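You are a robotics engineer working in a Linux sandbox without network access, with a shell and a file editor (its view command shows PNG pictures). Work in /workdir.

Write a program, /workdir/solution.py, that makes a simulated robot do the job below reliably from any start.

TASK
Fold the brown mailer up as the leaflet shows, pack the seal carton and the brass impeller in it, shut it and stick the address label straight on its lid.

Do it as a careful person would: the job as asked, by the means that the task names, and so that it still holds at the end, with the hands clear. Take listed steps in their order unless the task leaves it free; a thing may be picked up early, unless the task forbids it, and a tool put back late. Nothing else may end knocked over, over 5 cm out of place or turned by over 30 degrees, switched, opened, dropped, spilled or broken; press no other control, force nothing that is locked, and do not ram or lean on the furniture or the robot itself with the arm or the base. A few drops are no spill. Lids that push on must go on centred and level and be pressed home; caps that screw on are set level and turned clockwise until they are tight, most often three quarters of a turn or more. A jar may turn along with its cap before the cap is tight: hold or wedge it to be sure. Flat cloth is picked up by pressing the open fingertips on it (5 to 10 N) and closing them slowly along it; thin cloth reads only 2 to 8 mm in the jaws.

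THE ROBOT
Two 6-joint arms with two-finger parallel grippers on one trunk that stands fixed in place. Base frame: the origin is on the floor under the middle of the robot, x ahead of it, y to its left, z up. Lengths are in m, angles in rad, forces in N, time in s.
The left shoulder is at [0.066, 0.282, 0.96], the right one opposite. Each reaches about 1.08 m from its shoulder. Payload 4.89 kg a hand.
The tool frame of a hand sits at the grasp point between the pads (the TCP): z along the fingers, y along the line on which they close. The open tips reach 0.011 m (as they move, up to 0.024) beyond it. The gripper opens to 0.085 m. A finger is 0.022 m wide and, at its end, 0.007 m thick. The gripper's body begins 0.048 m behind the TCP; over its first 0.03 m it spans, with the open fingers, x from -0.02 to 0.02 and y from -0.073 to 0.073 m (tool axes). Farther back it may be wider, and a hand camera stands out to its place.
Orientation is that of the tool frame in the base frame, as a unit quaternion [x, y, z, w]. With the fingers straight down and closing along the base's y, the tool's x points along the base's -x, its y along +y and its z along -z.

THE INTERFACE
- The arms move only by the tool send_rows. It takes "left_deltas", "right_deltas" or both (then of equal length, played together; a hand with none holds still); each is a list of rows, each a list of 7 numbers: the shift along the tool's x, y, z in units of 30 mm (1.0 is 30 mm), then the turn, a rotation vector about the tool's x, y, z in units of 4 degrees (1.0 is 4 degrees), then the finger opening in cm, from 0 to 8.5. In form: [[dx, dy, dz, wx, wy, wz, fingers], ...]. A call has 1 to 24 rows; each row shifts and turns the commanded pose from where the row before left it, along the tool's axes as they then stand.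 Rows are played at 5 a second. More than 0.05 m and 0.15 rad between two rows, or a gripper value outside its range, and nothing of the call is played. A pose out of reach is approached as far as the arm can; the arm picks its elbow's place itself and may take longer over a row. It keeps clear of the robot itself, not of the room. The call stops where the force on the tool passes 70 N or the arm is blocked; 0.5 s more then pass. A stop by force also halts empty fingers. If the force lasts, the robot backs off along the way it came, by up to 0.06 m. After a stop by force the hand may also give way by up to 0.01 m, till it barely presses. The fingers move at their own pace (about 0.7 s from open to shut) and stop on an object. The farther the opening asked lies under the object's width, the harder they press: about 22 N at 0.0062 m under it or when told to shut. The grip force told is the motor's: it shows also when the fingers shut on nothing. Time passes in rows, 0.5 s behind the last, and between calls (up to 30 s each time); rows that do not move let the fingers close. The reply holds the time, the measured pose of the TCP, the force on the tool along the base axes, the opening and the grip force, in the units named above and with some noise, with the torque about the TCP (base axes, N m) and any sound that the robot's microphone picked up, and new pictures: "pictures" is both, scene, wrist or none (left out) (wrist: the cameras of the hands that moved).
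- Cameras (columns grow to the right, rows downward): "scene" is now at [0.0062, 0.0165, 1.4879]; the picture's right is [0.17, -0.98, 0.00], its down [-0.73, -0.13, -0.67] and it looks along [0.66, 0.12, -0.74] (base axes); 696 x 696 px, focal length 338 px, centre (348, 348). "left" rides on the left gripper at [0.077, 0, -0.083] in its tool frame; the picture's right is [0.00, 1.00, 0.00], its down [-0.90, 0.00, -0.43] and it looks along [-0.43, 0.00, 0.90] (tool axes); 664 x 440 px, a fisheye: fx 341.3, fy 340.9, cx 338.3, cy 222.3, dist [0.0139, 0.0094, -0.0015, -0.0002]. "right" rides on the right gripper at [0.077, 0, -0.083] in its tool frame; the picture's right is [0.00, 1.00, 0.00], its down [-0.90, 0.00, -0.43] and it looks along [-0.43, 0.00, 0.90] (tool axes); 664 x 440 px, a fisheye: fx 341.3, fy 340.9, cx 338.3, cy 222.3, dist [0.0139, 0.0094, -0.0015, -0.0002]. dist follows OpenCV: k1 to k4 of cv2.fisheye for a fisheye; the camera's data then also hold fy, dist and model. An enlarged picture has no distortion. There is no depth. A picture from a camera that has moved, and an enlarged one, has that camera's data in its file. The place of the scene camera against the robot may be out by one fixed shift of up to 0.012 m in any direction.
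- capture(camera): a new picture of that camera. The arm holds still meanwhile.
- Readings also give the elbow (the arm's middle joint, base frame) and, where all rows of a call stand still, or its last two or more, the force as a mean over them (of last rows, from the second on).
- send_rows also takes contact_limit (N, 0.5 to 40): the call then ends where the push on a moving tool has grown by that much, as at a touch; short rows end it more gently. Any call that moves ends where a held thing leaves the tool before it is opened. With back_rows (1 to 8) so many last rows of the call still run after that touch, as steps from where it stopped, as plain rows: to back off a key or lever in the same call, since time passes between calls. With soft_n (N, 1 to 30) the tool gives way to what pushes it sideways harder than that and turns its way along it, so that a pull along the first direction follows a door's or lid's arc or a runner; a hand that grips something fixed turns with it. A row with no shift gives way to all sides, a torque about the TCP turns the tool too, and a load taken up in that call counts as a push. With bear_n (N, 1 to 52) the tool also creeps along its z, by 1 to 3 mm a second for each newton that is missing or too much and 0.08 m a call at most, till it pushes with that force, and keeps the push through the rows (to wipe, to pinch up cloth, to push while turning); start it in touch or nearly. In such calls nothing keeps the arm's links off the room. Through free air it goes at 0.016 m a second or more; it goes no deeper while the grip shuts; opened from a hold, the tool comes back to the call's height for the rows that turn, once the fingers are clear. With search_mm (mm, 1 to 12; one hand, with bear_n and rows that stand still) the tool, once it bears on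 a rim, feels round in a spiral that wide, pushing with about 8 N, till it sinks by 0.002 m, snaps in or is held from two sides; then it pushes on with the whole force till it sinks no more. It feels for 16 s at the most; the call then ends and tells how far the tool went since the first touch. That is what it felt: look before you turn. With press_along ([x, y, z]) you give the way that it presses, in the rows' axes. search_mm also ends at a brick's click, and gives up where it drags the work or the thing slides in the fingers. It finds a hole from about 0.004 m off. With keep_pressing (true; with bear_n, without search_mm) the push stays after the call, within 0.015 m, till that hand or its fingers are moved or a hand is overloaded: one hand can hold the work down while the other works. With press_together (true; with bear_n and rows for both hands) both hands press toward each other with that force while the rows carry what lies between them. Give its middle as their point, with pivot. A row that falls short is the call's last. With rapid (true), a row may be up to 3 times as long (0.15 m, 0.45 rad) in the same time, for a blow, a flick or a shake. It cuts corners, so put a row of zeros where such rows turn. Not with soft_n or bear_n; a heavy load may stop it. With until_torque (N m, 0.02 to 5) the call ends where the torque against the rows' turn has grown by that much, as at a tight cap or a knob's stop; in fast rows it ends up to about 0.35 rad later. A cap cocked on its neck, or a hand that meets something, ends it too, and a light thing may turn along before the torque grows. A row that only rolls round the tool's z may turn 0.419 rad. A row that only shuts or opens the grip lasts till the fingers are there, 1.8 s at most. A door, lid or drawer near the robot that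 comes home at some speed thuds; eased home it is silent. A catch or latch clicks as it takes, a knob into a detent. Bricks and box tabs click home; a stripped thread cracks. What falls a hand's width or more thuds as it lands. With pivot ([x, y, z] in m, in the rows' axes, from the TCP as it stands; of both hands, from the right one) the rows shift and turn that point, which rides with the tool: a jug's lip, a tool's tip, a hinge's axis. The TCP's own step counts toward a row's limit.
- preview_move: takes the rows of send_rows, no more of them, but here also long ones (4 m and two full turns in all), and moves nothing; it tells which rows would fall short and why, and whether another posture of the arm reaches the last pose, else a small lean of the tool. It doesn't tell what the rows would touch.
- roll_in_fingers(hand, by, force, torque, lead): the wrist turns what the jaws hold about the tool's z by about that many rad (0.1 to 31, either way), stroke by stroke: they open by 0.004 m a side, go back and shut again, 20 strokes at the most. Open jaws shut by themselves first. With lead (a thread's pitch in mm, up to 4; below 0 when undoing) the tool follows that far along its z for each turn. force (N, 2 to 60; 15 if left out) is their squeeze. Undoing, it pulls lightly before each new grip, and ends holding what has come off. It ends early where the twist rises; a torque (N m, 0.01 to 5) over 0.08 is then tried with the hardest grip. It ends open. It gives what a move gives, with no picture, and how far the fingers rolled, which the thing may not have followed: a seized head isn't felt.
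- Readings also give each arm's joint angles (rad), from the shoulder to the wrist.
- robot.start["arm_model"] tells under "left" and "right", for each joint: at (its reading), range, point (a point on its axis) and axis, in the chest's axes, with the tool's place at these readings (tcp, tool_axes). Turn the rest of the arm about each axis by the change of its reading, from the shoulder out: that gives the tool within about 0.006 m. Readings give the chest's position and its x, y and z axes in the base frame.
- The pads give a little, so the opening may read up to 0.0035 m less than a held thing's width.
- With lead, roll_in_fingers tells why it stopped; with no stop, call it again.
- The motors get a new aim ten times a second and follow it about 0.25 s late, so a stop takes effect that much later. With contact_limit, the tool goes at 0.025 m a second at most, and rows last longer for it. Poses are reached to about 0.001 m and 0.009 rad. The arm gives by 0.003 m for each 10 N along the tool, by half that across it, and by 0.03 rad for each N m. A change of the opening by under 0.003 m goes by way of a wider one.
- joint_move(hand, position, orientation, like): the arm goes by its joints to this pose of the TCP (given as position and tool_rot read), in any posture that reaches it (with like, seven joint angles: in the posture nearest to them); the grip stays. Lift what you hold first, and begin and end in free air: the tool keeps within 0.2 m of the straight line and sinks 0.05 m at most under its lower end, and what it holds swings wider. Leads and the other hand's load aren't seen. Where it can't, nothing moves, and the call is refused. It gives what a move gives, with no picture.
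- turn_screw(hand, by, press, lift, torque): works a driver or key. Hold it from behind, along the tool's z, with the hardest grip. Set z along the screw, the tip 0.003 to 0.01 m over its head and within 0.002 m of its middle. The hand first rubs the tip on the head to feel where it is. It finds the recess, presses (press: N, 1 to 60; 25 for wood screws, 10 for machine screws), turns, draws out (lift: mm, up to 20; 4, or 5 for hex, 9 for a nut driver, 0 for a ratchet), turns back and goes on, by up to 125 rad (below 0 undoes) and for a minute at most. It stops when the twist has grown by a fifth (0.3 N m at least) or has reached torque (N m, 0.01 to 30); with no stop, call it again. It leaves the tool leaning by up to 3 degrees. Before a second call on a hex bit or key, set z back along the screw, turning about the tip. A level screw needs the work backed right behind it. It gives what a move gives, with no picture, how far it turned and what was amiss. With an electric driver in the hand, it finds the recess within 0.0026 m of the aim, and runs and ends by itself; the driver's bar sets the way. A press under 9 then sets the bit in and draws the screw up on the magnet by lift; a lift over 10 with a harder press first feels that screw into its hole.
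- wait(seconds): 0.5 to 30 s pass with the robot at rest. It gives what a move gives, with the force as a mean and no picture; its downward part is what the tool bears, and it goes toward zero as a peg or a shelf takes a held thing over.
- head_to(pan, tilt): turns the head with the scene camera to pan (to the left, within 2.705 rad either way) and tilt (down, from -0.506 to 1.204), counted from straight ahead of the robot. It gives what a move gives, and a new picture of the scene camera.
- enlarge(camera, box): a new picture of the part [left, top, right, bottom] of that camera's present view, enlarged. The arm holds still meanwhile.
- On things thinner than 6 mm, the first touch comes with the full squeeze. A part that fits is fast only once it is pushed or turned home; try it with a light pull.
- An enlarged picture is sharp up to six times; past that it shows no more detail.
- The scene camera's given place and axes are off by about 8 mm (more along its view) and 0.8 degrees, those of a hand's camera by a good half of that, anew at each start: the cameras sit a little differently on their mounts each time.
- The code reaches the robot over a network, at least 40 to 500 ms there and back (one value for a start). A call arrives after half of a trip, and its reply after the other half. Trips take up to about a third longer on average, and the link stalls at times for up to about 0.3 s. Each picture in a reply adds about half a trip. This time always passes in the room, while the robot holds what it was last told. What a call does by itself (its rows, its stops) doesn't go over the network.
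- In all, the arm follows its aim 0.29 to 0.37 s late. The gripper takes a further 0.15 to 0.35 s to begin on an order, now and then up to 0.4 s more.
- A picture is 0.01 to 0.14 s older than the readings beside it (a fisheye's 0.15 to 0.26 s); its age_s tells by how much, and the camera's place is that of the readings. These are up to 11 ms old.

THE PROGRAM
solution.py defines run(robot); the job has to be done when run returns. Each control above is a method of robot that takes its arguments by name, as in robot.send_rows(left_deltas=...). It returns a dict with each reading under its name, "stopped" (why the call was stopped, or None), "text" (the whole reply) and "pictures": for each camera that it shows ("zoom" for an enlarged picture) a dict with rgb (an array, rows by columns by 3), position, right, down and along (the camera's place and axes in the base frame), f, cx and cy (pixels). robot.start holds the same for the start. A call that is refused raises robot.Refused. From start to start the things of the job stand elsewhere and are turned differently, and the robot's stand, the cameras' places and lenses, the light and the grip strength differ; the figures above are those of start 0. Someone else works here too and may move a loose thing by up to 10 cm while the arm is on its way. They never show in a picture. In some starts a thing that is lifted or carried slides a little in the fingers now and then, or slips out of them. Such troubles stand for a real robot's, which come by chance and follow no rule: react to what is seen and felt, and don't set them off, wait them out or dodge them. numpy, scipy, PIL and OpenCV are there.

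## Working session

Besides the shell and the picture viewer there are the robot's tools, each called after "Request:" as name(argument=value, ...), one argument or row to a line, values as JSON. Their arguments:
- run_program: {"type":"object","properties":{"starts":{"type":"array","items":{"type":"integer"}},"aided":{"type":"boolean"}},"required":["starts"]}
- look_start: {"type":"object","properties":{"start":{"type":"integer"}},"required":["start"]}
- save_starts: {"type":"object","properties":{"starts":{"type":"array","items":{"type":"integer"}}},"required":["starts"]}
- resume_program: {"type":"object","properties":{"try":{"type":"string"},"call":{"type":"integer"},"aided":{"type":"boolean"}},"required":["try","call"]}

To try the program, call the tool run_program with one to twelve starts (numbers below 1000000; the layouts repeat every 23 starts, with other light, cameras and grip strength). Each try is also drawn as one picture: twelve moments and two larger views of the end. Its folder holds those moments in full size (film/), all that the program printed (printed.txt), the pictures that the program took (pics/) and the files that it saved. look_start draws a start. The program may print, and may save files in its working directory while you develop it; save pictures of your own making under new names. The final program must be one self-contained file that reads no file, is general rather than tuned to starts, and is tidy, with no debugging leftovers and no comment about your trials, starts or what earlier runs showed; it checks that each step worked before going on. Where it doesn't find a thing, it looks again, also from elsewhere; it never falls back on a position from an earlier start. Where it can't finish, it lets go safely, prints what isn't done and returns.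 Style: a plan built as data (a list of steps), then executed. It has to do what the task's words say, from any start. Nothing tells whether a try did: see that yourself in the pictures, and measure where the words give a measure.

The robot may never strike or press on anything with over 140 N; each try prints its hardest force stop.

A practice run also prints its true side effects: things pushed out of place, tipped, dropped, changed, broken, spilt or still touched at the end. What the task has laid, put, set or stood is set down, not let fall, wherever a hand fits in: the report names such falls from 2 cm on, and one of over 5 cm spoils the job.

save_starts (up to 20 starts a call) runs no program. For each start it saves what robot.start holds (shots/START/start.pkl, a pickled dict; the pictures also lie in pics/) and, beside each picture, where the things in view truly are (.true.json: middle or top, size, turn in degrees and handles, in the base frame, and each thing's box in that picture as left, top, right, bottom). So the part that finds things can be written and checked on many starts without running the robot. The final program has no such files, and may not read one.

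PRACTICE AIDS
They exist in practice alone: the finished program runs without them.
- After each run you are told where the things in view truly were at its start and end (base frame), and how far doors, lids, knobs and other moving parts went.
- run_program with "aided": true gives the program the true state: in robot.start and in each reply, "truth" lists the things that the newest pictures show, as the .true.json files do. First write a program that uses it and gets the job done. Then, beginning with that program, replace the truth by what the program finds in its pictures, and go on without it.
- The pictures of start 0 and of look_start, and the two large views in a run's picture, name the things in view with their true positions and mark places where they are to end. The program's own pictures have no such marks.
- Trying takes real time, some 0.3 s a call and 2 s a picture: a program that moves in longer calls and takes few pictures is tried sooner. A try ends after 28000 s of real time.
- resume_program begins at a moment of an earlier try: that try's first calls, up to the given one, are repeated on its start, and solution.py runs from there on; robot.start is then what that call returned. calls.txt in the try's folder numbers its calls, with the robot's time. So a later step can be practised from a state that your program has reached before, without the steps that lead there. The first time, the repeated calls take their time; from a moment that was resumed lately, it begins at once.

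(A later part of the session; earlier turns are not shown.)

```bash
cd /workdir && sed -n 300,482p dev/steps.py
```

```text
        arms.press(hand, 50)
        arms.go(hand, but(arms.aim(hand), gap=10), still=6, bear_n=50, keep_pressing=True, push=-UP)
        if arms.clicks > clicks:
            break
    arms.go(hand, but(arms.aim(hand), gap=30, dz=20), still=1)
    go(job, hand, pose(89.8, 0, 100, ly=-20, gap=30), PARK, ASIDE)
    job.box.update(dict.fromkeys(flap, 90))
    job.find_box({flap[0]: 90})
    return arms.clicks > clicks and job.box[flap[0]] > 80


def push_inland(job, hand):
    """Push the tray wholly onto the table and let go of it."""
    job.arms.go(hand, but(job.arms.aim(hand), dy=60), step=14)
    job.box.update(zip('xy', job.arms.frame.point([0, 60, 0])))
    job.arms.frame = frame_of(job.box)
    leave_front_wall(job, hand)
    return job.table.inland(place_of(job.find_box())[:2]) > 60


def seat_wall(job, hand):
    """Press on the top of a side wall, so that its inner layer goes right down."""
    top = pose(88, -8, 65, az=0)
    go(job, hand, pose(190, -30, 120, az=-30, lx=15), but(top, dz=35), but(top, dz=5))
    pressed = job.arms.press(hand, 45)
    go(job, hand, but(top, dz=8), step=5)
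    go(job, hand, pose(190, -30, 120, az=-30, lx=15), ASIDE)
    job.find_box()
    return pressed


# ---------------------------------------------------------------- the two parts

IN_TRAY = {CARTON: pose(-12, 2, 4), IMPELLER: pose(23, 2, 4, az=-52)}
LANE = 260


def local_place(job, look):
    x, y, _ = job.arms.frame.local([*place_of(job.places[look])[:2], 0])
    return x, y, job.places[look]['yaw'] - job.arms.frame.yaw


def in_lane(p, **changes): return but(p, x=max(p[0], LANE), **changes)
def holds_part(job): return job.arms.gap('right') - 3 > job.arms.aim('right')[6] > 30


def grip_for(job, look):
    """The pose that grips a part as it lies, leaning if it lies far off."""
    def tilt(az): return np.linalg.norm(lean) / max(cosd(az - inward), 0.01)

    x, y, yaw = local_place(job, look)
    lean = lean_for('right', place_of(job.places[look])[:2]) @ job.arms.frame.axes[:2, :2]
    inward = np.degrees(np.arctan2(lean[1], lean[0])) if lean.any() else -60 if look is CARTON else -20
    grips = [((yaw + a - inward + 180) % 360 - 180 + inward, 48 if a % 180 else 72) for a in range(0, 360, 90)]
    az, width = min(grips, key=lambda g: tilt(g[0]) + g[1] / 2 + abs(g[0] - inward) / 100) if look is CARTON else (inward, 52)
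    lean = min(tilt(az), 40) * vec(cosd(az), sind(az))
    return pose(*(vec(x, y) - 0.2 * lean), 4 + 11 * sind(np.linalg.norm(lean)), az, *lean, gap=width - 9)


def pick_up(job, look):
    """Look at a part from close by, grip it and lift it a little. Gives the pose in which it was gripped."""
    def astride(grip, height): return drawn_back(but(grip, gap=min(grip[6] + 33, 85)), height)

    arms = job.arms
    for _ in range(5):
        grip = grip_for(job, look)
        above = astride(grip, 96)
        arms.go('right', *[in_lane(above, y=y) for y in (-20, above[1]) if arms.aim('right')[1] < -20 < above[1]], above, still=2)
        if not job.find(look, [job.eyes.take('right')], 140):
            arms.go('right', in_lane(above), ASIDE)
            job.find_anywhere(look)
        elif np.linalg.norm((grip_for(job, look) - grip)[:2]) < 20:
            grip = grip_for(job, look)
            arms.go('right', astride(grip, 70), astride(grip, 28))
            if not arms.go('right', astride(grip, 6), contact_limit=6):
                arms.go('right', grip, still=3)
            carry(job, but(grip, dz=30))
            return grip
    raise Failed(f'the {look.shape.__name__} is not to be reached')


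def carry(job, *path):
    if holds_part(job):
        job.arms.go('right', *path, step=35, carrying=True)


def set_down(job, put):
    """Lower what is held until it stands, and let go of it. True if it was still held."""
    arms, held = job.arms, holds_part(job)
    if held:
        arms.go('right', but(put, dz=-4), contact_limit=4)
    arms.go('right', opened(but(arms.aim('right'), dz=1), max(put[6] + 17, arms.aim('right')[6])), still=2)
    return held


def see_part(job, look):
    """Draw the hand back and look where the part has come to lie."""
    arms = job.arms
    job.places[look].update(zip('xy', arms.frame.point(arms.aim('right')[:3])))
    arms.go('right', drawn_back(arms.aim('right'), max(110 - arms.aim('right')[2], 10)), still=2)
    found = job.find(look, [job.eyes.take('right')], 120)
    arms.go('right', in_lane(arms.aim('right'), z=110), ASIDE)
    if not found:
        job.find_anywhere(look)


def carry_aside(job, look, grip):
    x, y, _ = job.arms.frame.local([*job.table.spot_for(look, job.box)[0], 0])
    carry(job, in_lane(grip, dz=30), but(grip, x=x, y=y, dz=30), but(grip, x=x, y=y, dz=14))
    set_down(job, but(grip, x=x, y=y))
    see_part(job, look)


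def make_room(job, look):
    """Put a part down near at hand and out of the blank's way, unless it lies so already."""
    job.arms.frame = Frame(job.table.edge.origin[0] + 80, 50)
    if job.table.spot_for(look, job.box)[1] > 60:
        carry_aside(job, look, pick_up(job, look))
    return job.table.spot_for(look, job.box)[1] <= 60


def pack(job, look):
    """Pick a part up, carry it low to the tray, set it down inside and look that it lies there."""
    arms, grip = job.arms, pick_up(job, look)
    if grip[4:6].any():
        carry_aside(job, look, grip)
        return False
    put = but(IN_TRAY[look], gap=grip[6])
    carry(job, in_lane(grip, dz=30), but(put, x=max(grip[0], LANE), dz=30))
    job.find_box()
    carry(job, but(put, x=190, dz=30))
    carry(job, but(put, x=165, z=84), but(put, z=84), but(put, z=22))
    if set_down(job, put) and look is CARTON:
        nudge = but(arms.aim('right'), x=-41, z=21, lx=22, gap=60)
        arms.go('right', nudge, step=10, still=1)
        arms.go('right', but(nudge, x=-20, z=60, lx=10), but(nudge, x=-20, z=70, lx=0))
    see_part(job, look)
    job.find_box()
    x, y, _ = local_place(job, look)
    return abs(x) < 70 and abs(y) < 40


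# ---------------------------------------------------------------- the lid

def on_lid(job, p):
    """Pose p, given for a lid that stands upright on y = 0 and z = 0, on the lid as it stands."""
    back = job.box['back']
    hinge = vec(0, 56.5 + 62.9 * cosd(back), 1.5 + 62.9 * sind(back))
    return swung(but(p, dy=hinge[1], dz=hinge[2]), hinge, [back + job.box['lid'] - 90, 0, 0])


def wing_grip(job, angle, gap=0, away=0):
    return on_lid(job, swung(drawn_back(pose(108, 0, 44, az=0, lx=50, gap=gap), away), vec(81.8, 0, 0), [0, 0, -angle]))


def tuck_grip(job, angle, gap=0, away=0):
    return on_lid(job, swung(drawn_back(pose(36, 0, 132, az=0, lx=45, gap=gap), away), vec(0, 0, 109.6), [angle, 0, 0]))


BESIDE_LID = pose(230, 20, 190, az=-30, lx=40, gap=45)


def take_wing(job, hand):
    """Grip a wing of the lid, as it stands."""
    angle = job.box.get(f'{hand} wing', 0)
    go(job, hand, BESIDE_LID, wing_grip(job, angle, 45, 70), wing_grip(job, angle, 45))
    go(job, hand, wing_grip(job, angle, 14), still=1)
    go(job, hand, wing_grip(job, angle), still=3)
    if holds_card(job, hand):
        return True
    go(job, hand, wing_grip(job, angle, 45), still=2)
    go(job, hand, wing_grip(job, angle, 45, 70), BESIDE_LID)
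    job.find_box({f'{hand} wing': 0, 'lid': 0})
    return False


def fold_tuck(job):
    """Swing the tuck flap forward, then bend it further between the open fingers."""
    def jaws(front, up, behind): return on_lid(job, pose(15, (behind - front) / 2, 109.6 + up, az=0, lx=45, gap=front + behind))

    arms, start = job.arms, job.box.get('tuck', 0)
    arms.go('right', but(BESIDE_LID, z=230))
    if start < 30:
```

```bash
cd /workdir && cat dev/see.py dev/route.py
```

```text
# ---------------------------------------------------------------- shapes of the things

def rectangle(x0, x1, y0, y1): return [(x0, y0), (x1, y0), (x1, y1), (x0, y1)]


def blank_panels():
    """name: (panel it hangs on, outline, a point of the crease, direction of the crease)"""
    ear = vec((89.9, 59.3), (139, 59.3), (141.7, 62), (141.7, 101), (119, 115), (89.9, 117))
    wing = vec((81.8, 120.3), (99.8, 126.6), (118.6, 142), (135.2, 167.3), (135.2, 203.5), (81.8, 222))
    tuck = [(-77, 229), (77, 229), (77, 268), (71.5, 278.5), (61, 284.7), (-61, 284.7), (-71.5, 278.5), (-77, 268)]
    panels = {'floor': (None, rectangle(-93.2, 93.2, -56.5, 56.5), (0, 0), (1, 0)),
              'front': ('floor', rectangle(-89.9, 89.9, -119.4, -56.5), (0, -56.5), (-1, 0)),
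              'back': ('floor', rectangle(-89.9, 89.9, 56.5, 119.4), (0, 56.5), (1, 0)),
              'lid': ('back', rectangle(-81.8, 81.8, 119.4, 229), (0, 119.4), (1, 0)),
              'tuck': ('lid', tuck, (0, 229), (1, 0))}
    for side, s in zip(HANDS, (-1, 1)):
        for name, parent, outline in (
                ('front ear', 'front', ear * (1, -1)), ('back ear', 'back', ear), ('wing', 'lid', wing),
                ('outer', 'floor', rectangle(93.2, 156.3, -57.8, 57.8)),
                ('top', side + ' outer', rectangle(156.3, 163.2, -54.5, 54.5)),
                ('inner', side + ' top', [(163.2, -54), (224.4, -51), (224.4, 51), (163.2, 54)])):
            panels[f'{side} {name}'] = parent, vec(*outline) * (s, 1), (s * outline[0][0], 0), (0, -s)
    return panels


PANELS = blank_panels()


def frame_of(state): return Frame(state['x'], state['y'], state['yaw'])
def at_height(outline, z): return np.c_[outline, np.full(len(outline), z)]


def mailer(state, eye):
    """The faces that the panels turn towards the eye; state holds the place and the angle of each crease."""
    frame = frame_of(state)
    placed, faces = {None: (frame.axes, frame.point([0, 0, 1.5]))}, []
    for name, (parent, outline, pivot, crease) in PANELS.items():
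        axes, origin = placed[parent]
        fold, pivot = turn(vec(*crease, 0) * state.get(name, 0)), vec(*pivot, 0)
        axes, origin = placed[name] = axes @ fold, origin + axes @ (pivot - fold @ pivot)
        side = np.tanh((eye - origin - axes[:, :2] @ outline[0]) @ axes[:, 2] / 20)
        faces.append(at_height(outline, 1.5 * side) @ axes.T + origin)
    return faces


def carton(state, eye):
    """The printed field on its top."""
    return [frame_of(state).point(at_height(rectangle(-20.5, 20.5, -32, 32), 19))]


def impeller(state, eye):
    ring = np.c_[cosd(np.arange(0, 360, 20)), sind(np.arange(0, 360, 20))]
    return [frame_of(state).point(at_height(r * ring, z)) for r, z in ((26, 2), (24, 9), (19, 17))]


def label(state, eye):
    return [frame_of(state).point(at_height(rectangle(-47.5, 47.5, -47.5, 47.5), state['z']))]


def held_label(state, eye):
    """The label as it hangs in the fingers: its middle lies beside and beyond their tips, and it may be askew or swung."""
    flat = at_height(rectangle(-47.5, 47.5, -47.5, 47.5), 0) @ turn_z(state['askew']).T + (state['beside'], state['beyond'], 0)
    return [state['hand'][:3] + flat @ (tool_axes(state['hand']) @ turn([90, 0, 0]) @ turn([0, 180, 0]) @ turn([state['swing'], 0, 0])).T]


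# ---------------------------------------------------------------- seeing

class Picture:
    """A picture, its colours measured against those of the table top."""

    def __init__(self, data, camera, mounts, table_colours):
        self.data, self.camera, self.mounts = data, camera, mounts
        rgb = cv2.GaussianBlur(np.asarray(data['rgb'], np.float32), (0, 0), 1.0) + 2
        if camera not in table_colours:
            table_colours[camera] = self.table_colour(rgb)
        red, green, blue = np.moveaxis(rgb / table_colours[camera], 2, 0)
        r, b = np.log(red / green), np.log(blue / green)
        self.yellow, self.light = (red + green) / 2 - blue, green
        self.table = (r < 0.12) & (abs(b - r / 4) < 0.13) & (green > 0.25)
        self.card = (r > 0.24) & (r < 0.62) & (b < r / 2 - 0.2) & (b > -0.36)
        self.orange = (r > 0.62) & (b < -0.2)
        self.brass = (r < 0.62) & (b < -0.36)
        plain = (r > 0.12) & (abs(b - r / 2) < 0.2)
        self.white, self.dark = plain & (green > 1.1), ~self.table & (green < 0.6) & (b > 0)
        self.warm = self.card | self.orange | self.brass
        self.pale = ~self.warm & ~self.dark & (~self.table | (green > 1.3))

    def table_colour(self, rgb):
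        colours = self.read(rgb, table_grid(640, 1000, -300, 500, 6)).reshape(-1, 3)
        colours = colours[colours[:, 1] > 45]
        tint = np.log(colours / colours[:, 1:2]) @ [2, 0, 1]
        return np.median(colours[tint < np.percentile(tint, 40)], axis=0)

    def place(self):
        """The camera's place and axes, set right by what is known of its mount."""
        axes, error = np.array([self.data[k] for k in ('right', 'down', 'along')]).T, self.mounts[self.camera]
        return 1000 * vec(*self.data['position']) + axes @ error[:3], axes @ turn(error[3:])

    def project(self, points):
        (eye, axes), d = self.place(), self.data
        x, y, z = np.moveaxis((points - eye) @ axes, -1, 0)
        scale = 1 / np.maximum(z, 1)
        if d.get('dist') is not None:
            r = np.hypot(x, y) + 1e-9
            angle = np.arctan2(r, z)
            scale = angle * np.polyval([*d['dist'][::-1], 1], np.minimum(angle, 1.5) ** 2) / r
        fy = d['fy'] if d.get('dist') is not None else d['f']
        return np.stack([d['cx'] + d['f'] * scale * x, d['cy'] + fy * scale * y], -1) - 0.5

    def read(self, layer, points): return sample(layer, self.project(points))

    def outline(self, faces):
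        """Pixels covered by the faces."""
        mask = np.zeros(self.table.shape, np.uint8)
        for face in faces:
            rim = np.linspace(face, np.roll(face, -1, 0), 4, endpoint=False, axis=1).reshape(-1, 3)
            rim = [np.round(np.clip(self.project(rim), -3e3, 3e3) * 8).astype(np.int32)]
            cv2.polylines(cv2.fillPoly(mask, rim, 1, shift=3), rim, True, 1, shift=3)
        return mask


def sample(layer, pixels):
    return cv2.remap(layer.astype(np.float32), np.clip(pixels, -3e3, 3e3).astype(np.float32), None, cv2.INTER_LINEAR)


def table_grid(x0, x1, y0, y1, step, z=0):
    x, y = np.meshgrid(np.arange(x0, x1 + step / 2, step), np.arange(y0, y1 + step / 2, step), indexing='ij')
    return np.dstack([x, y, np.full(x.shape, TABLE + z)])


def grown(mask, pixels): return cv2.dilate(mask.astype(np.uint8), cv2.getStructuringElement(cv2.MORPH_ELLIPSE, (2 * pixels + 1,) * 2))


Look = namedtuple('Look', 'shape height size likeness ring surround spacing inside contrast', defaults=(10, None, 2, None, None))
MAILER = Look(mailer, 3, 380, lambda p: 1. * p.card - p.table, spacing=4, inside=lambda p: p.card, contrast=lambda p: p.yellow)
CARTON = Look(carton, 19, 54, lambda p: 2. * p.pale - 1, ring=4, surround=lambda p: 1. * p.warm - p.pale)
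IMPELLER = Look(impeller, 8, 60, lambda p: 1. * p.brass - p.table - p.card - p.white - p.orange)
LABEL = Look(label, 75, 85, lambda p: 1. * p.white - p.dark - 0.2 * p.table, inside=lambda p: p.white, contrast=lambda p: p.light)
HELD_LABEL = LABEL._replace(shape=held_label, inside=lambda p: p.pale & (p.light > 0.8),
                            contrast=lambda p: cv2.GaussianBlur(1. * (p.pale & (p.light > 0.8)), (0, 0), 1.5))
LABEL_ON_CARD = LABEL._replace(inside=lambda p: ~p.card & ~p.table & (p.light > 1), contrast=lambda p: p.light - 3 * p.yellow)


def search(look, state, picture, reach, yaws, step):
    """Lay the thing's stencil over the picture within reach of its supposed place. Gives the best score and state."""
    n, m = int(look.size / step), int(reach / step)
    x, y, span = state['x'], state['y'], (n + m) * step
    pixels = picture.project(table_grid(x - span, x + span, y - span, y + span, step, look.height))
    within = sample(look.likeness(picture), pixels)
    around = sample(look.surround(picture), pixels) if look.surround else -within
    eye, best = picture.place()[0], (-np.inf, state)
    for yaw in yaws:
        stencil = np.zeros((2 * n + 1,) * 2, np.uint8)
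        for face in look.shape({**state, 'yaw': yaw}, eye):
            cast = eye + (face - eye) * (eye[2] - TABLE - look.height) / (eye[2] - face[:, 2:])
            cv2.fillPoly(stencil, [np.round(((cast[:, 1::-1] - (y, x)) / step + n) * 8).astype(np.int32)], 1, shift=3)
        ring = grown(stencil, int(round(look.ring / step))) - stencil
        scores = sum(cv2.matchTemplate(layer, np.float32(part / part.sum() / 2), cv2.TM_CCORR)
                     for layer, part in ((within, stencil), (around, ring)))
        _, score, _, (j, i) = cv2.minMaxLoc(scores)
        if score > best[0]:
            best = score, {**state, 'x': x + (i - m) * step, 'y': y + (j - m) * step, 'yaw': yaw}
    return best


Edges = namedtuple('Edges', 'mix normals seen against')


def seen_edges(look, state, picture, reach):
    """Seek the thing's outline across the place where it is supposed to be.

    For each point found: its mix of the shape's corners, the outline's normal and the distance along it.
    Also counts the points at which the picture plainly shows something else."""
    faces = look.shape(state, picture.place()[0])
    corners, mask = np.vstack(faces), picture.outline(faces)
    stations, first = [], 0
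    for face in faces:
        u, v = picture.project(face).T
        sense, ring = np.sign(u @ np.roll(v, -1) - v @ np.roll(u, -1)), first + np.arange(len(face))
        for a, b in zip(ring, np.roll(ring, -1)):
            count = int(np.linalg.norm(corners[a] - corners[b]) / look.spacing)
            stations += [(a, b, (i + 1) / (count + 1), sense) for i in range(count)]
        first += len(face)
    a, b, t, sense = np.array(stations).T
    a, b = np.eye(len(corners))[a.astype(int)], np.eye(len(corners))[b.astype(int)]
    mix = a + t[:, None] * (b - a)
    pixels = picture.project(mix @ corners)
    along = picture.project((mix + 0.01 * (b - a)) @ corners) - pixels
    normals = along[:, ::-1] * (1, -1) * (sense / (np.linalg.norm(along, axis=1) + 1e-9))[:, None]

    def across(layer, offsets): return sample(layer, pixels[:, None] + normals[:, None] * vec(*offsets)[:, None])

    free = (across(1 - mask, (3, 5, 7)).min(1) > 0.9) & (across(mask, (-2, -4)).min(1) > 0.9)
    offsets, each = np.arange(-reach, reach + 0.1, 0.5), np.arange(len(mix))
    inside, contrast = look.inside(picture), look.contrast(picture)
    drop = across(contrast, offsets - 1) - across(contrast, offsets + 1)
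    valid = (across(inside, offsets - 3) > 0.5) & (across(contrast, offsets + 3) < 0.6 * across(contrast, offsets - 3))
    peak = np.clip(np.argmax(drop * valid, axis=1), 1, len(offsets) - 2)
    before, top, after = (drop[each, peak + k] for k in (-1, 0, 1))
    found = free & valid[each, peak] & (top > np.maximum(before, after))
    shift = offsets[peak] + 0.25 * (after - before) / np.maximum(2 * top - before - after, 1e-6)
    wrong = (across(picture.table, (-4, -6)).min(1) > 0.5) | (across(inside, (5, 7)).min(1) > 0.5)
    return Edges(mix[found], normals[found], ((pixels * normals).sum(1) + shift)[found], (free & wrong & ~found).sum())


def fit(look, state, pictures, loose, cameras=(), reaches=(20, 12, 7, 4, 4)):
    """Fit the entries of state named in loose (name: likely error), and the cameras' mounts, to the outlines.

    Gives the share of the outline that agrees, in the picture where it is least, and the state."""
    state, mounts, n = dict(state), pictures[0].mounts, len(loose)
    spread = np.concatenate([list(loose.values())] + [MOUNT_ERROR[c] for c in cameras])
    prior = np.concatenate([[state.get(k, 0.) for k in loose], np.zeros(6 * len(cameras))])
    values = np.concatenate([prior[:n]] + [mounts[c] for c in cameras])

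    def misses(values):
        state.update(zip(loose, values))
        mounts.update(zip(cameras, values[n:].reshape(-1, 6)))
        return [(p.project(e.mix @ np.vstack(look.shape(state, p.place()[0]))) * e.normals).sum(1) - e.seen
                for p, e in zip(pictures, edges)]

    for reach in reaches:
        edges = [seen_edges(look, state, p, reach) for p in pictures]
        miss = np.concatenate(misses(values))
        slopes = np.array([(np.concatenate(misses(values + d)) - miss) / 1e-3 for d in np.diag(1e-3 * spread)]).T
        change = np.zeros(len(values))
        for _ in range(8):
            weighted = slopes.T / (1 + ((miss + slopes @ change) / (reach / 3)) ** 2) ** 2 / 4
            change = -np.linalg.solve(weighted @ slopes + np.eye(len(values)), weighted @ miss + (values - prior) / spread)
        values = values + change * spread
        final = misses(values)
    return min((abs(miss) < 3).sum() / max(len(miss) + e.against, 40) for miss, e in zip(final, edges)), state


def swept(state, picture, crease):
    """The state with that angle of the crease which covers the most card and the least table."""
    likeness, eye = MAILER.likeness(picture), picture.place()[0]
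    angles = np.arange(-10, 125, 5)
    scores = [(picture.outline(mailer({**state, crease: a}, eye)) * likeness).sum() - 20 * abs(a - state[crease]) for a in angles]
    return {**state, crease: float(angles[np.argmax(scores)])}


def table_edge(pictures):
    """The near edge of the table as a frame at y = 0, from pictures taken over the table; None if it isn't seen."""
    grid = table_grid(480, 720, -250, 450, 2)
    green = np.max([p.read(p.table, grid) for p in pictures], axis=0) > 0.5
    green = cv2.morphologyEx(green.astype(np.uint8), cv2.MORPH_OPEN, np.ones((7, 3)))
    x, y = grid[green.argmax(0), 0, 0][green.any(0)] - 1, grid[0, green.any(0), 1]
    lines = [abs(x - slope * y - offset) < 2.5 for slope in np.arange(-0.1, 0.1, 0.004) for offset in range(500, 700, 2)]
    on_line = max(lines, key=np.sum)
    if on_line.sum() < 80:
        return None
    slope, offset = np.polyfit(y[on_line], x[on_line], 1)
    return Frame(offset, 0, -np.degrees(slope))


MOUNT_ERROR = {'scene': vec(6, 6, 15, .5, .5, .5), 'left': vec(3, 3, 5, .3, .3, .3), 'right': vec(3, 3, 5, .3, .3, .3)}


class Eyes:
    """Takes pictures and keeps what is known about the three cameras."""

    def __init__(self, robot):
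        self.robot, self.colours = robot, {}
        self.mounts = {camera: np.zeros(6) for camera in MOUNT_ERROR}
        self.scene = self.wrap(robot.start['pictures'].get('scene') or robot.capture(camera='scene')['pictures']['scene'], 'scene')

    def wrap(self, data, camera): return Picture(data, camera, self.mounts, self.colours)

    def take(self, camera):
        picture = self.wrap(self.robot.capture(camera=camera)['pictures'][camera], camera)
        if camera == 'scene':
            self.scene = picture
        return picture

    def close_up(self, points, margin=18):
        """An enlarged picture of the scene round these points."""
        pixels, size = self.scene.project(points), self.scene.table.shape[0]
        half = int(np.clip(np.ptp(pixels, axis=0).max() / 2 + margin, 58, size / 2))
        u, v = (int(np.clip(c, half, size - half)) for c in (pixels.min(0) + pixels.max(0)) / 2)
        return self.wrap(self.robot.enlarge(camera='scene', box=[u - half, v - half, u + half, v + half])['pictures']['zoom'], 'scene')


# ---------------------------------------------------------------- room on the table

MIDDLE = vec(0, 60)
NOTCH_PAIRS = vec(((-1, 1), (1, 1)), ((-1, 1), (1, -1)), ((-1, -1), (1, 1))) * (141.7, 57.8)
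RIM = np.vstack([np.linspace(o, np.roll(o, -1, 0), 2, endpoint=False).reshape(-1, 2)
                 for name, (_, o, _, _) in PANELS.items() if name.split()[-1] in ('front', 'tuck', 'ear', 'wing', 'inner')])
HAND_ROOM = vec((-240, 0), (-270, 80), (-285, 150), (-240, 200), (-140, 290))
RADIUS = {CARTON: 43, IMPELLER: 26}
OVERHANG, LAST_PULL = 22, 25


def place_of(state): return vec(state['x'], state['y'], state['yaw'])
def to_shoulder(hand, xy): return vec(60, 420 if hand == 'left' else -420) - xy


def overreach(hand, xy):
    """How far a place lies beyond the reach of an upright hand."""
    return np.linalg.norm(to_shoulder(hand, xy), axis=-1) - 900


def lean_for(hand, xy):
    """The lean towards the shoulder that brings a place within the hand's reach."""
    way = to_shoulder(hand, xy)
    return way / np.linalg.norm(way) * np.interp(overreach(hand, xy), [0, 45, 85, 119, 144], [0, 10, 20, 30, 40])


def laid(points, places):
    """Table coordinates of the blank's points when it lies at these places (x, y, yaw)."""
    x, y, yaw = np.moveaxis(places, -1, 0)[..., None]
    return np.stack([x + points[:, 0] * sind(yaw) + points[:, 1] * cosd(yaw),
                     y - points[:, 0] * cosd(yaw) + points[:, 1] * sind(yaw)], -1)


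def between(start, end, count):
    """Places on the way from start to end, the blank's middle going straight."""
    def offset(place): return laid(MIDDLE[None], place * (0, 0, 1))[..., 0, :] @ np.eye(2, 3)
    way = np.linspace(start + offset(start), end + offset(end), count, axis=-2)
    return way - offset(way)


class Table:
    """The table's near edge and what room there is on it."""

    def __init__(self, edge, pictures, blank, places):
        self.edge, self.places, grid = edge, places, table_grid(300, 1300, -600, 700, 4)
        free = edge.local(grid)[..., 1] < 12
        for look, radius in RADIUS.items():
            free |= np.linalg.norm(grid[..., :2] - place_of(places[look])[:2], axis=-1) < radius + 12
        for p in pictures:
            covered = grown(p.outline(mailer(blank, p.place()[0])), 5) & ~p.dark
            free |= p.read(p.table | covered, grid) > 0.5
        taken = cv2.morphologyEx((~free).astype(np.uint8), cv2.MORPH_OPEN, np.ones((3, 3)))
        self.clearance = 4 * (cv2.distanceTransform(1 - taken, cv2.DIST_L2, 5) - cv2.distanceTransform(taken, cv2.DIST_L2, 5))

    def room(self, xy, parts=tuple(RADIUS)):
        """The distance to whatever stands on the table, the mailer aside."""
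        cells = np.clip(np.round((xy - (300, -600)) / 4), 0, vec(*self.clearance.shape) - 1).astype(int)
        return np.min([self.clearance[cells[..., 0], cells[..., 1]]]
                      + [np.linalg.norm(xy - place_of(self.places[k])[:2], axis=-1) - RADIUS[k] for k in parts], axis=0)

    def inland(self, xy): return (xy - self.edge.origin[:2]) @ self.edge.axes[:2, 1]
    def to_feeder(self, xy): return np.linalg.norm(xy - frame_of(self.places[LABEL]).point([0, 25, 0])[:2], axis=-1)

    def spot_for(self, look, box):
        """A free spot for a part, within easy reach and far to the right, and by how much it beats the part's place."""
        def cost(xy): return xy[..., 1] + 2 * np.maximum(overreach('right', xy) + 85, 0) + 0.05 * xy[..., 0]
        spots, corners = table_grid(600, 950, -400, 0, 8)[..., :2].reshape(-1, 2), np.vstack(mailer(box, np.zeros(3)))[:, :2]
        free = np.min([self.room(spots, [k for k in RADIUS if k is not look]) - 52, self.inland(spots) - 75,
                       np.linalg.norm(spots[:, None] - corners, axis=-1).min(1) - 70], axis=0)
        best = spots[np.argmin(cost(spots) - 10 * np.minimum(free, 0))]
        return best, cost(place_of(self.places[look])[:2]) - cost(best)

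    def working_place(self, along, inland=OVERHANG):
        return (self.edge.origin + along[..., None] * -self.edge.axes[:, 0] + inland * self.edge.axes[:, 1]) * (1, 1, 0) + (0, 0, self.edge.yaw)

    def stroke_costs(self, start, end):
        """How awkward it is to slide the blank from start to end, for each pair of notches."""
        def short(values, wanted): return (np.maximum(wanted - values, 0) ** 2).mean(-1)
        way = between(start, end, 8)
        common = 20 + short(self.room(laid(RIM, way)).min(-1), 28) + short(self.inland(laid(MIDDLE[None], way))[..., 0], 70)
        common = common + np.abs(end - start) @ (0.03, 0.03, 0.05)
        costs = []
        for pair in NOTCH_PAIRS:
            tips = laid(pair + 12 * np.sign(pair), way)
            line = tips[..., 0, :] - tips[..., 1, :]
            tips = np.where((line[..., 4, 1] > 0)[..., None, None, None], tips, tips[..., ::-1, :])
            line = tips[..., 0, :] - tips[..., 1, :]
            cost = common + 20 * short(-abs(np.degrees(np.arctan2(line[..., 0], line[..., 1]))), -72)
            cost = cost + 8 * short(self.inland(tips).min(-1), 28)
            for i, hand in enumerate(HANDS):
                beyond = overreach(hand, tips[..., i, :])
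                cost = cost + 8 * short(-beyond, -115) + 0.01 * short(-beyond, 0) + 3 * short(self.to_feeder(tips[..., i, :]), 140)
            costs.append(cost)
        advance = self.inland(laid(NOTCH_PAIRS[0], start)) - self.inland(laid(NOTCH_PAIRS[0], end))
        sideways = abs(end - start)[..., 1:2]
        costs[0] = costs[0] + 5 * short(advance, 0) + short(1.5 * advance.mean(-1, keepdims=True) + 20, sideways)
        return np.stack(costs, -1)

    def route(self, start):
        """The first stroke (pair of notches, end) of the best way to a working place at the edge, and if it is the last."""
        chance, best = np.random.default_rng(0), (np.inf,)
        for stops in range(4):
            turning = np.linspace(start[2], 0, stops + 1)[1:]
            centre, spread = vec(50, *np.ravel([(self.edge.origin[0] + 160, 50, yaw) for yaw in turning])), vec(70, *(60, 80, 40) * stops)
            for _ in range(4 + 8 * stops):
                trials = centre + spread * chance.normal(size=(300, len(centre)))
                goal, ready = self.working_place(trials[:, 0]), self.working_place(trials[:, 0], OVERHANG + LAST_PULL)
                places = [np.tile(start, (300, 1)), *np.swapaxes(trials[:, 1:].reshape(300, stops, 3), 0, 1), ready]
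                strokes = [self.stroke_costs(a, b) for a, b in zip(places, places[1:])]
                cost = (sum(s[:, 1:].min(1) + 40 for s in strokes[:-1]) + strokes[-1][:, 0] + (trials[:, 0] - 50) ** 2 / 250
                        + 0.3 * np.maximum(120 - self.to_feeder(laid(HAND_ROOM, goal)).min(-1), 0) ** 2
                        + np.maximum(30 - self.room(laid(RIM, goal)).min(-1), 0) ** 2)
                order = np.argsort(cost)
                i, elite = order[0], trials[order[:20]]
                if cost[i] < best[0]:
                    best = (cost[i], 1 + strokes[0][i, 1:].argmin(), places[1][i], False) if stops else (cost[i], 0, goal[i], True)
                centre, spread = elite.mean(0), 1.2 * elite.std(0) + 1
            if best[0] < 100 + 70 * stops:
                break
        return NOTCH_PAIRS[best[1]], best[2], best[3]
```

```bash
cd /workdir && ls runs/053_start24 runs/053_start24/pics | head -60; cat runs/053_start24/log.txt | cut -c1-200 | head -60; cat dev/mt.py
```

```text
runs/053_start24:
calls.txt
film
film.png
log.txt
pics
printed.txt
solution.py
states.txt

runs/053_start24/pics:
151_zoom.json
151_zoom.png
152_scene.json
152_scene.png
153_scene.json
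153_scene.png
158_zoom.json
158_zoom.png
159_scene.json
159_scene.png
160_zoom.json
160_zoom.png
165_zoom.json
165_zoom.png
166_scene.json
166_scene.png
167_zoom.json
167_zoom.png
168_scene.json
168_scene.png
169_zoom.json
169_zoom.png
      c3 R[89.  -4.7 68.9] F[-0.  -0.3 -0.4] g0.0 
      c4 R[87.5 -6.3 65.4] F[ 0.6 -5.4 30.4] g0.0 
      c5 R[88.1 -5.  65.8] F[ 0.3  2.5 29.8] g0.0 
      c6 R[289.2 -75.8 128.4] F[ 0.6 -0.5  0.1] g0.0 
    fit c7 q0.34 true-est(36.3 -1.3 z1.0 yaw 0.3 tilt 0) Ba 86/84 Li -2/0
    fit c9 q0.77 true-est(-1.1 -1.3 z1.0 yaw 0.2 tilt 0) Ba 85/84 Li -0/0
15 seat_wall: True c9 t292 Ba=84 LO=51 LT=48 LI=61
      c10 L[-80.8 -16.2  70.6] F[ 1.1 -0.6  4.5] g0.1 
      c11 L[-74.5 -16.3  67.4] F[ 5.  -2.2 29.3] g0.1 
      c12 L[-88.   -9.2  67.2] F[ 8.7 -7.9 39.6] g0.1 
      c13 L[-302.1  -62.9  112.7] F[-0.2  0.1  0.8] g0.1 
    fit c14 q0.74 true-est(-0.3 -0.6 z1.0 yaw -0.4 tilt 0) Ba 86/85 Li -0/0
    fit c16 q0.73 true-est(-0.4 -0.5 z1.0 yaw -0.5 tilt 0) Ba 86/85 Li -0/0
    fit c18 q0.74 true-est(-0.4 -0.5 z1.0 yaw -0.5 tilt 0) Ba 86/85 Li -0/0
16 seat_wall: True c18 t305 Ba=85 LO=47 LT=44 LI=62
"montage of picture files"
import sys,cv2,numpy as np,os
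W=int(os.environ.get('W',400)); C=int(os.environ.get('C',4)); ims=[]
for f in sys.argv[1:]:
    im=cv2.imread(f); k=W/max(im.shape); im=cv2.resize(im,None,fx=k,fy=k,interpolation=cv2.INTER_AREA); ims.append(im); cv2.putText(im,os.path.basename(f)[:-4],(3,16),0,0.55,(0,255,255),2)
H=max(i.shape[0] for i in ims); C=min(C,len(ims)); out=np.zeros((H*-(-len(ims)//C),W*C,3),np.uint8)
for i,im in enumerate(ims): out[i//C*H:i//C*H+im.shape[0],i%C*W:i%C*W+im.shape[1]]=im
cv2.imwrite('/tmp/a.png',out)
```

```bash
cd /workdir && P=runs/053_start24/pics; W=500 C=3 python3 dev/mt.py $P/151_zoom.png $P/153_scene.png $P/158_zoom.png $P/160_zoom.png $P/165_zoom.png runs/052_start24/pics/151_zoom.png; sed -n '/^12 /,/^15 /p' runs/052_start24/log.txt | cut -c1-180; tail -30 runs/053_start24/calls.txt | cut -c1-200
```

```text
12 hold_front: True c105 t249 Fr=90 Ba=83 LFE=87 LBE=79 RFE=90 RBE=90 RO=90 RT=82 RI=98
      c106 L[-195.8  -35.7  -49.5] F[ 0.7 -0.  -0.6] g0.0 
      c107 L[-112.   -38.    89.9] F[-1.5 -0.6 -0.5] g0.0 
      c108 L[-137.1  -21.2   89.7] F[-0.6 -0.1  0.2] g70.2 
      c109 L[-83.6   0.1  71.5] F[-1.7 -0.4  1.7] g71.7 
      c110 L[-79.3   8.9  40. ] F[ 0.9 -1.   0.5] g37.0 
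      c111 L[-89.5  23.   26. ] F[-0.4 -6.9 14.2] g9.7 
    c112 !! heard: click, click
      c112 L[-89.6  24.6  13.1] F[-2.8 -4.9 33.6] g9.7 
      c113 L[-88.9  23.4  11.3] F[-2.9 -7.  49.2] g10.3 
      c114 L[-88.9  25.4  13.6] F[-0.6 -2.  11.8] g30.3 
      c115 L[-290.5  -69.4  127. ] F[-0.7  1.4 -0.2] g0.1 
    fit c116 q0.90 true-est(-0.9 -1.5 z2.0 yaw -0.3 tilt 0) Ba 84/84 Li 0/0 LO 89/90
13 roll_side: True c116 t275 Fr=89 Ba=84 LFE=90 LBE=90 LO=90 LT=90 LI=89 RFE=90 RBE=90 RO=90 RT=82 RI=98
      c117 R[45.9  2.2 23. ] F[ 0.8  0.2 -0.2] g2.7 
      c118 R[ 46. -58.  23.] F[ 0.1 -0.   0.1] g24.2 
      c119 R[291.  -72.7 150.7] F[ 1.4 -0.1  0.1] g0.0 
    fit c120 q0.94 true-est(-0.6 -1.4 z1.0 yaw -0.2 tilt 0) Ba 85/84 Li -1/0
14 push_inland: True c120 t284 Ba=84 RT=82 RI=98
      c121 R[292.8 151.6  94.7] F[-0.2  0.8  0.1] g71.8 
    find c122 carton True [ 833. -328.   71.] true [ 834. -328. -110.]
      c123 R[293.7 150.7  32.2] F[-0.5  0.4  0. ] g71.8 
      c124 R[293.9 151.9   9.6] F[ 0.4 -0.1 -0.6] g71.8 
      c125 R[294.7 149.9  10.9] F[ 0.  -0.1  0.1] g48.0 
      c126 R[294.8 148.9  33.9] F[-0.9 -0.6 -0.6] g48.0 
      c127 R[295.9   1.3  32.3] F[-0.8  0.1 -0.1] g48.0 
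    fit c128 q0.94 true-est(-0.5 -1.3 z1.0 yaw -0.2 tilt 0) Ba 85/84 Li -1/0
      c129 R[188.8   1.4  33.5] F[ 0.4 -0.  -0.7] g48.0 
      c130 R[-13.4   3.4  23. ] F[ 0.4 -0.5 -0.7] g48.0 
    c131 !! stopped in row 1 (right hand): the force on the tool changed by as much as was asked; the commanded pose now lies on the row's line, as far along as the tool got
      c131 R[-11.5   2.3   7. ] F[-0.  -0.3  0.3] g48.0 touch
      c132 R[-11.4   2.2   8.2] F[ 0.1 -0.1 -0.2] g56.0 
      c133 R[-41.6   1.3  20.2] F[ 0.3 -0.1  0.1] g60.0 
      c134 R[-20.5   0.9  70.9] F[-0.6  0.6 -0.4] g60.0 
      c135 R[-20.    1.8 109.2] F[ 0.5 -0.   0.5] g60.0 
    find c136 carton True [685.4   2.5   0. ] true [ 684.    2. -180.]
      c137 R[291.  -70.8 154. ] F[ 0.2 -0.1 -0.4] g0.0 
    fit c138 q0.97 true-est(-0.5 -1.4 z1.0 yaw -0.1 tilt 0) Ba 85/84 Li -1/0
15 pack: True c138 t315 Ba=84 RT=82 RI=98
109 258.4 s send_rows
110 260.6 s send_rows
111 262.8 s send_rows
112 264.6 s send_rows
113 267.9 s send_rows
114 269.6 s send_rows
115 272.3 s send_rows
116 272.5 s enlarge
117 275.0 s send_rows
118 276.8 s send_rows
119 280.6 s send_rows
120 280.8 s enlarge
121 281.1 s capture
122 281.4 s capture
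123 285.5 s send_rows
124 287.3 s send_rows
125 288.5 s send_rows
126 292.1 s send_rows
127 292.4 s enlarge
128 292.9 s capture
129 293.4 s enlarge
130 297.9 s send_rows
131 299.9 s send_rows
132 301.5 s send_rows
133 305.1 s send_rows
134 305.3 s enlarge
135 306.0 s capture
136 306.4 s enlarge
137 307.0 s capture
138 307.9 s enlarge[ WARN:0@0.111] global loadsave.cpp:275 findDecoder imread_('runs/052_start24/pics/151_zoom.png'): can't open/read file: check file path/integrity
Traceback (most recent call last):
  File "/workdir/dev/mt.py", line 5, in <module>
    im=cv2.imread(f); k=W/max(im.shape); im=cv2.resize(im,None,fx=k,fy=k,interpolation=cv2.INTER_AREA); ims.append(im); cv2.putText(im,os.path.basename(f)[:-4],(3,16),0,0.55,(0,255,255),2)
                              ^^^^^^^^
AttributeError: 'NoneType' object has no attribute 'shape'
```

View /tmp/a.png

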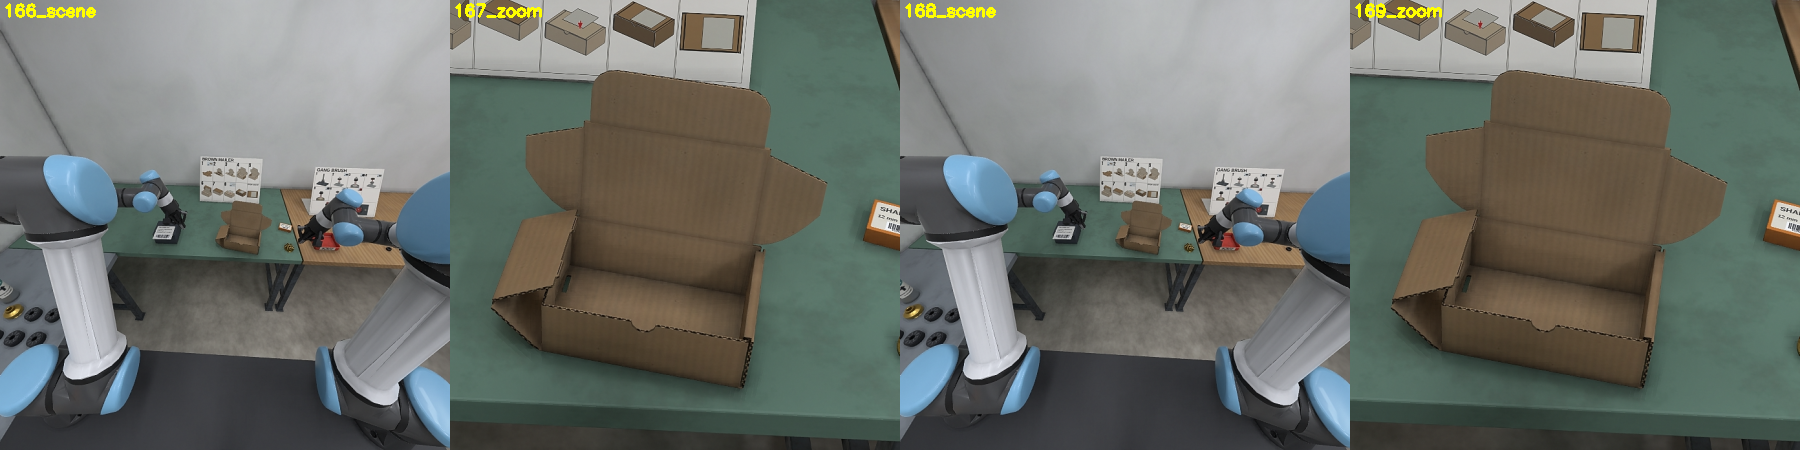

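```bash
cd /workdir && P=runs/053_start24/pics; W=550 C=3 python3 dev/mt.py $P/151_zoom.png $P/152_scene.png $P/153_scene.png $P/158_zoom.png $P/160_zoom.png $P/165_zoom.png; ls runs/052_start24/pics | tr '\n' ' '
```

```text
000_left.json 000_left.png 000_right.json 000_right.png 000_scene.json 000_scene.png 002_left.json 002_left.png 003_right.json 003_right.png 004_scene.json 004_scene.png 006_left.json 006_left.png 007_right.json 007_right.png 008_scene.json 008_scene.png 010_left.json 010_left.png 011_right.json 011_right.png 012_scene.json 012_scene.png 013_zoom.json 013_zoom.png 016_right.json 016_right.png 027_right.json 027_right.png 031_zoom.json 031_zoom.png 038_zoom.json 038_zoom.png 040_zoom.json 040_zoom.png 060_zoom.json 060_zoom.png 068_zoom.json 068_zoom.png 076_zoom.json 076_zoom.png 086_zoom.json 086_zoom.png 094_zoom.json 094_zoom.png 104_zoom.json 104_zoom.png 109_zoom.json 109_zoom.png 124_zoom.json 124_zoom.png 131_zoom.json 131_zoom.png 144_zoom.json 144_zoom.png 148_zoom.json 148_zoom.png 151_right.json 151_right.png 157_zoom.json 157_zoom.png 166_right.json 166_right.png 168_zoom.json 168_zoom.png 170_right.json 170_right.png 177_zoom.json 177_zoom.png 183_right.json 183_right.png 186_zoom.json 186_zoom.png 202_zoom.json 202_zoom.png 213_zoom.json 213_zoom.png 220_zoom.json 220_zoom.png 235_zoom.json 235_zoom.png 236_right.json 236_right.png 238_left.json 238_left.png 241_left.json 241_left.png 259_zoom.json 259_zoom.png 260_zoom.json 260_zoom.png 293_zoom.json 293_zoom.png 294_right.json 294_right.png 295_zoom.json 295_zoom.png 
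```

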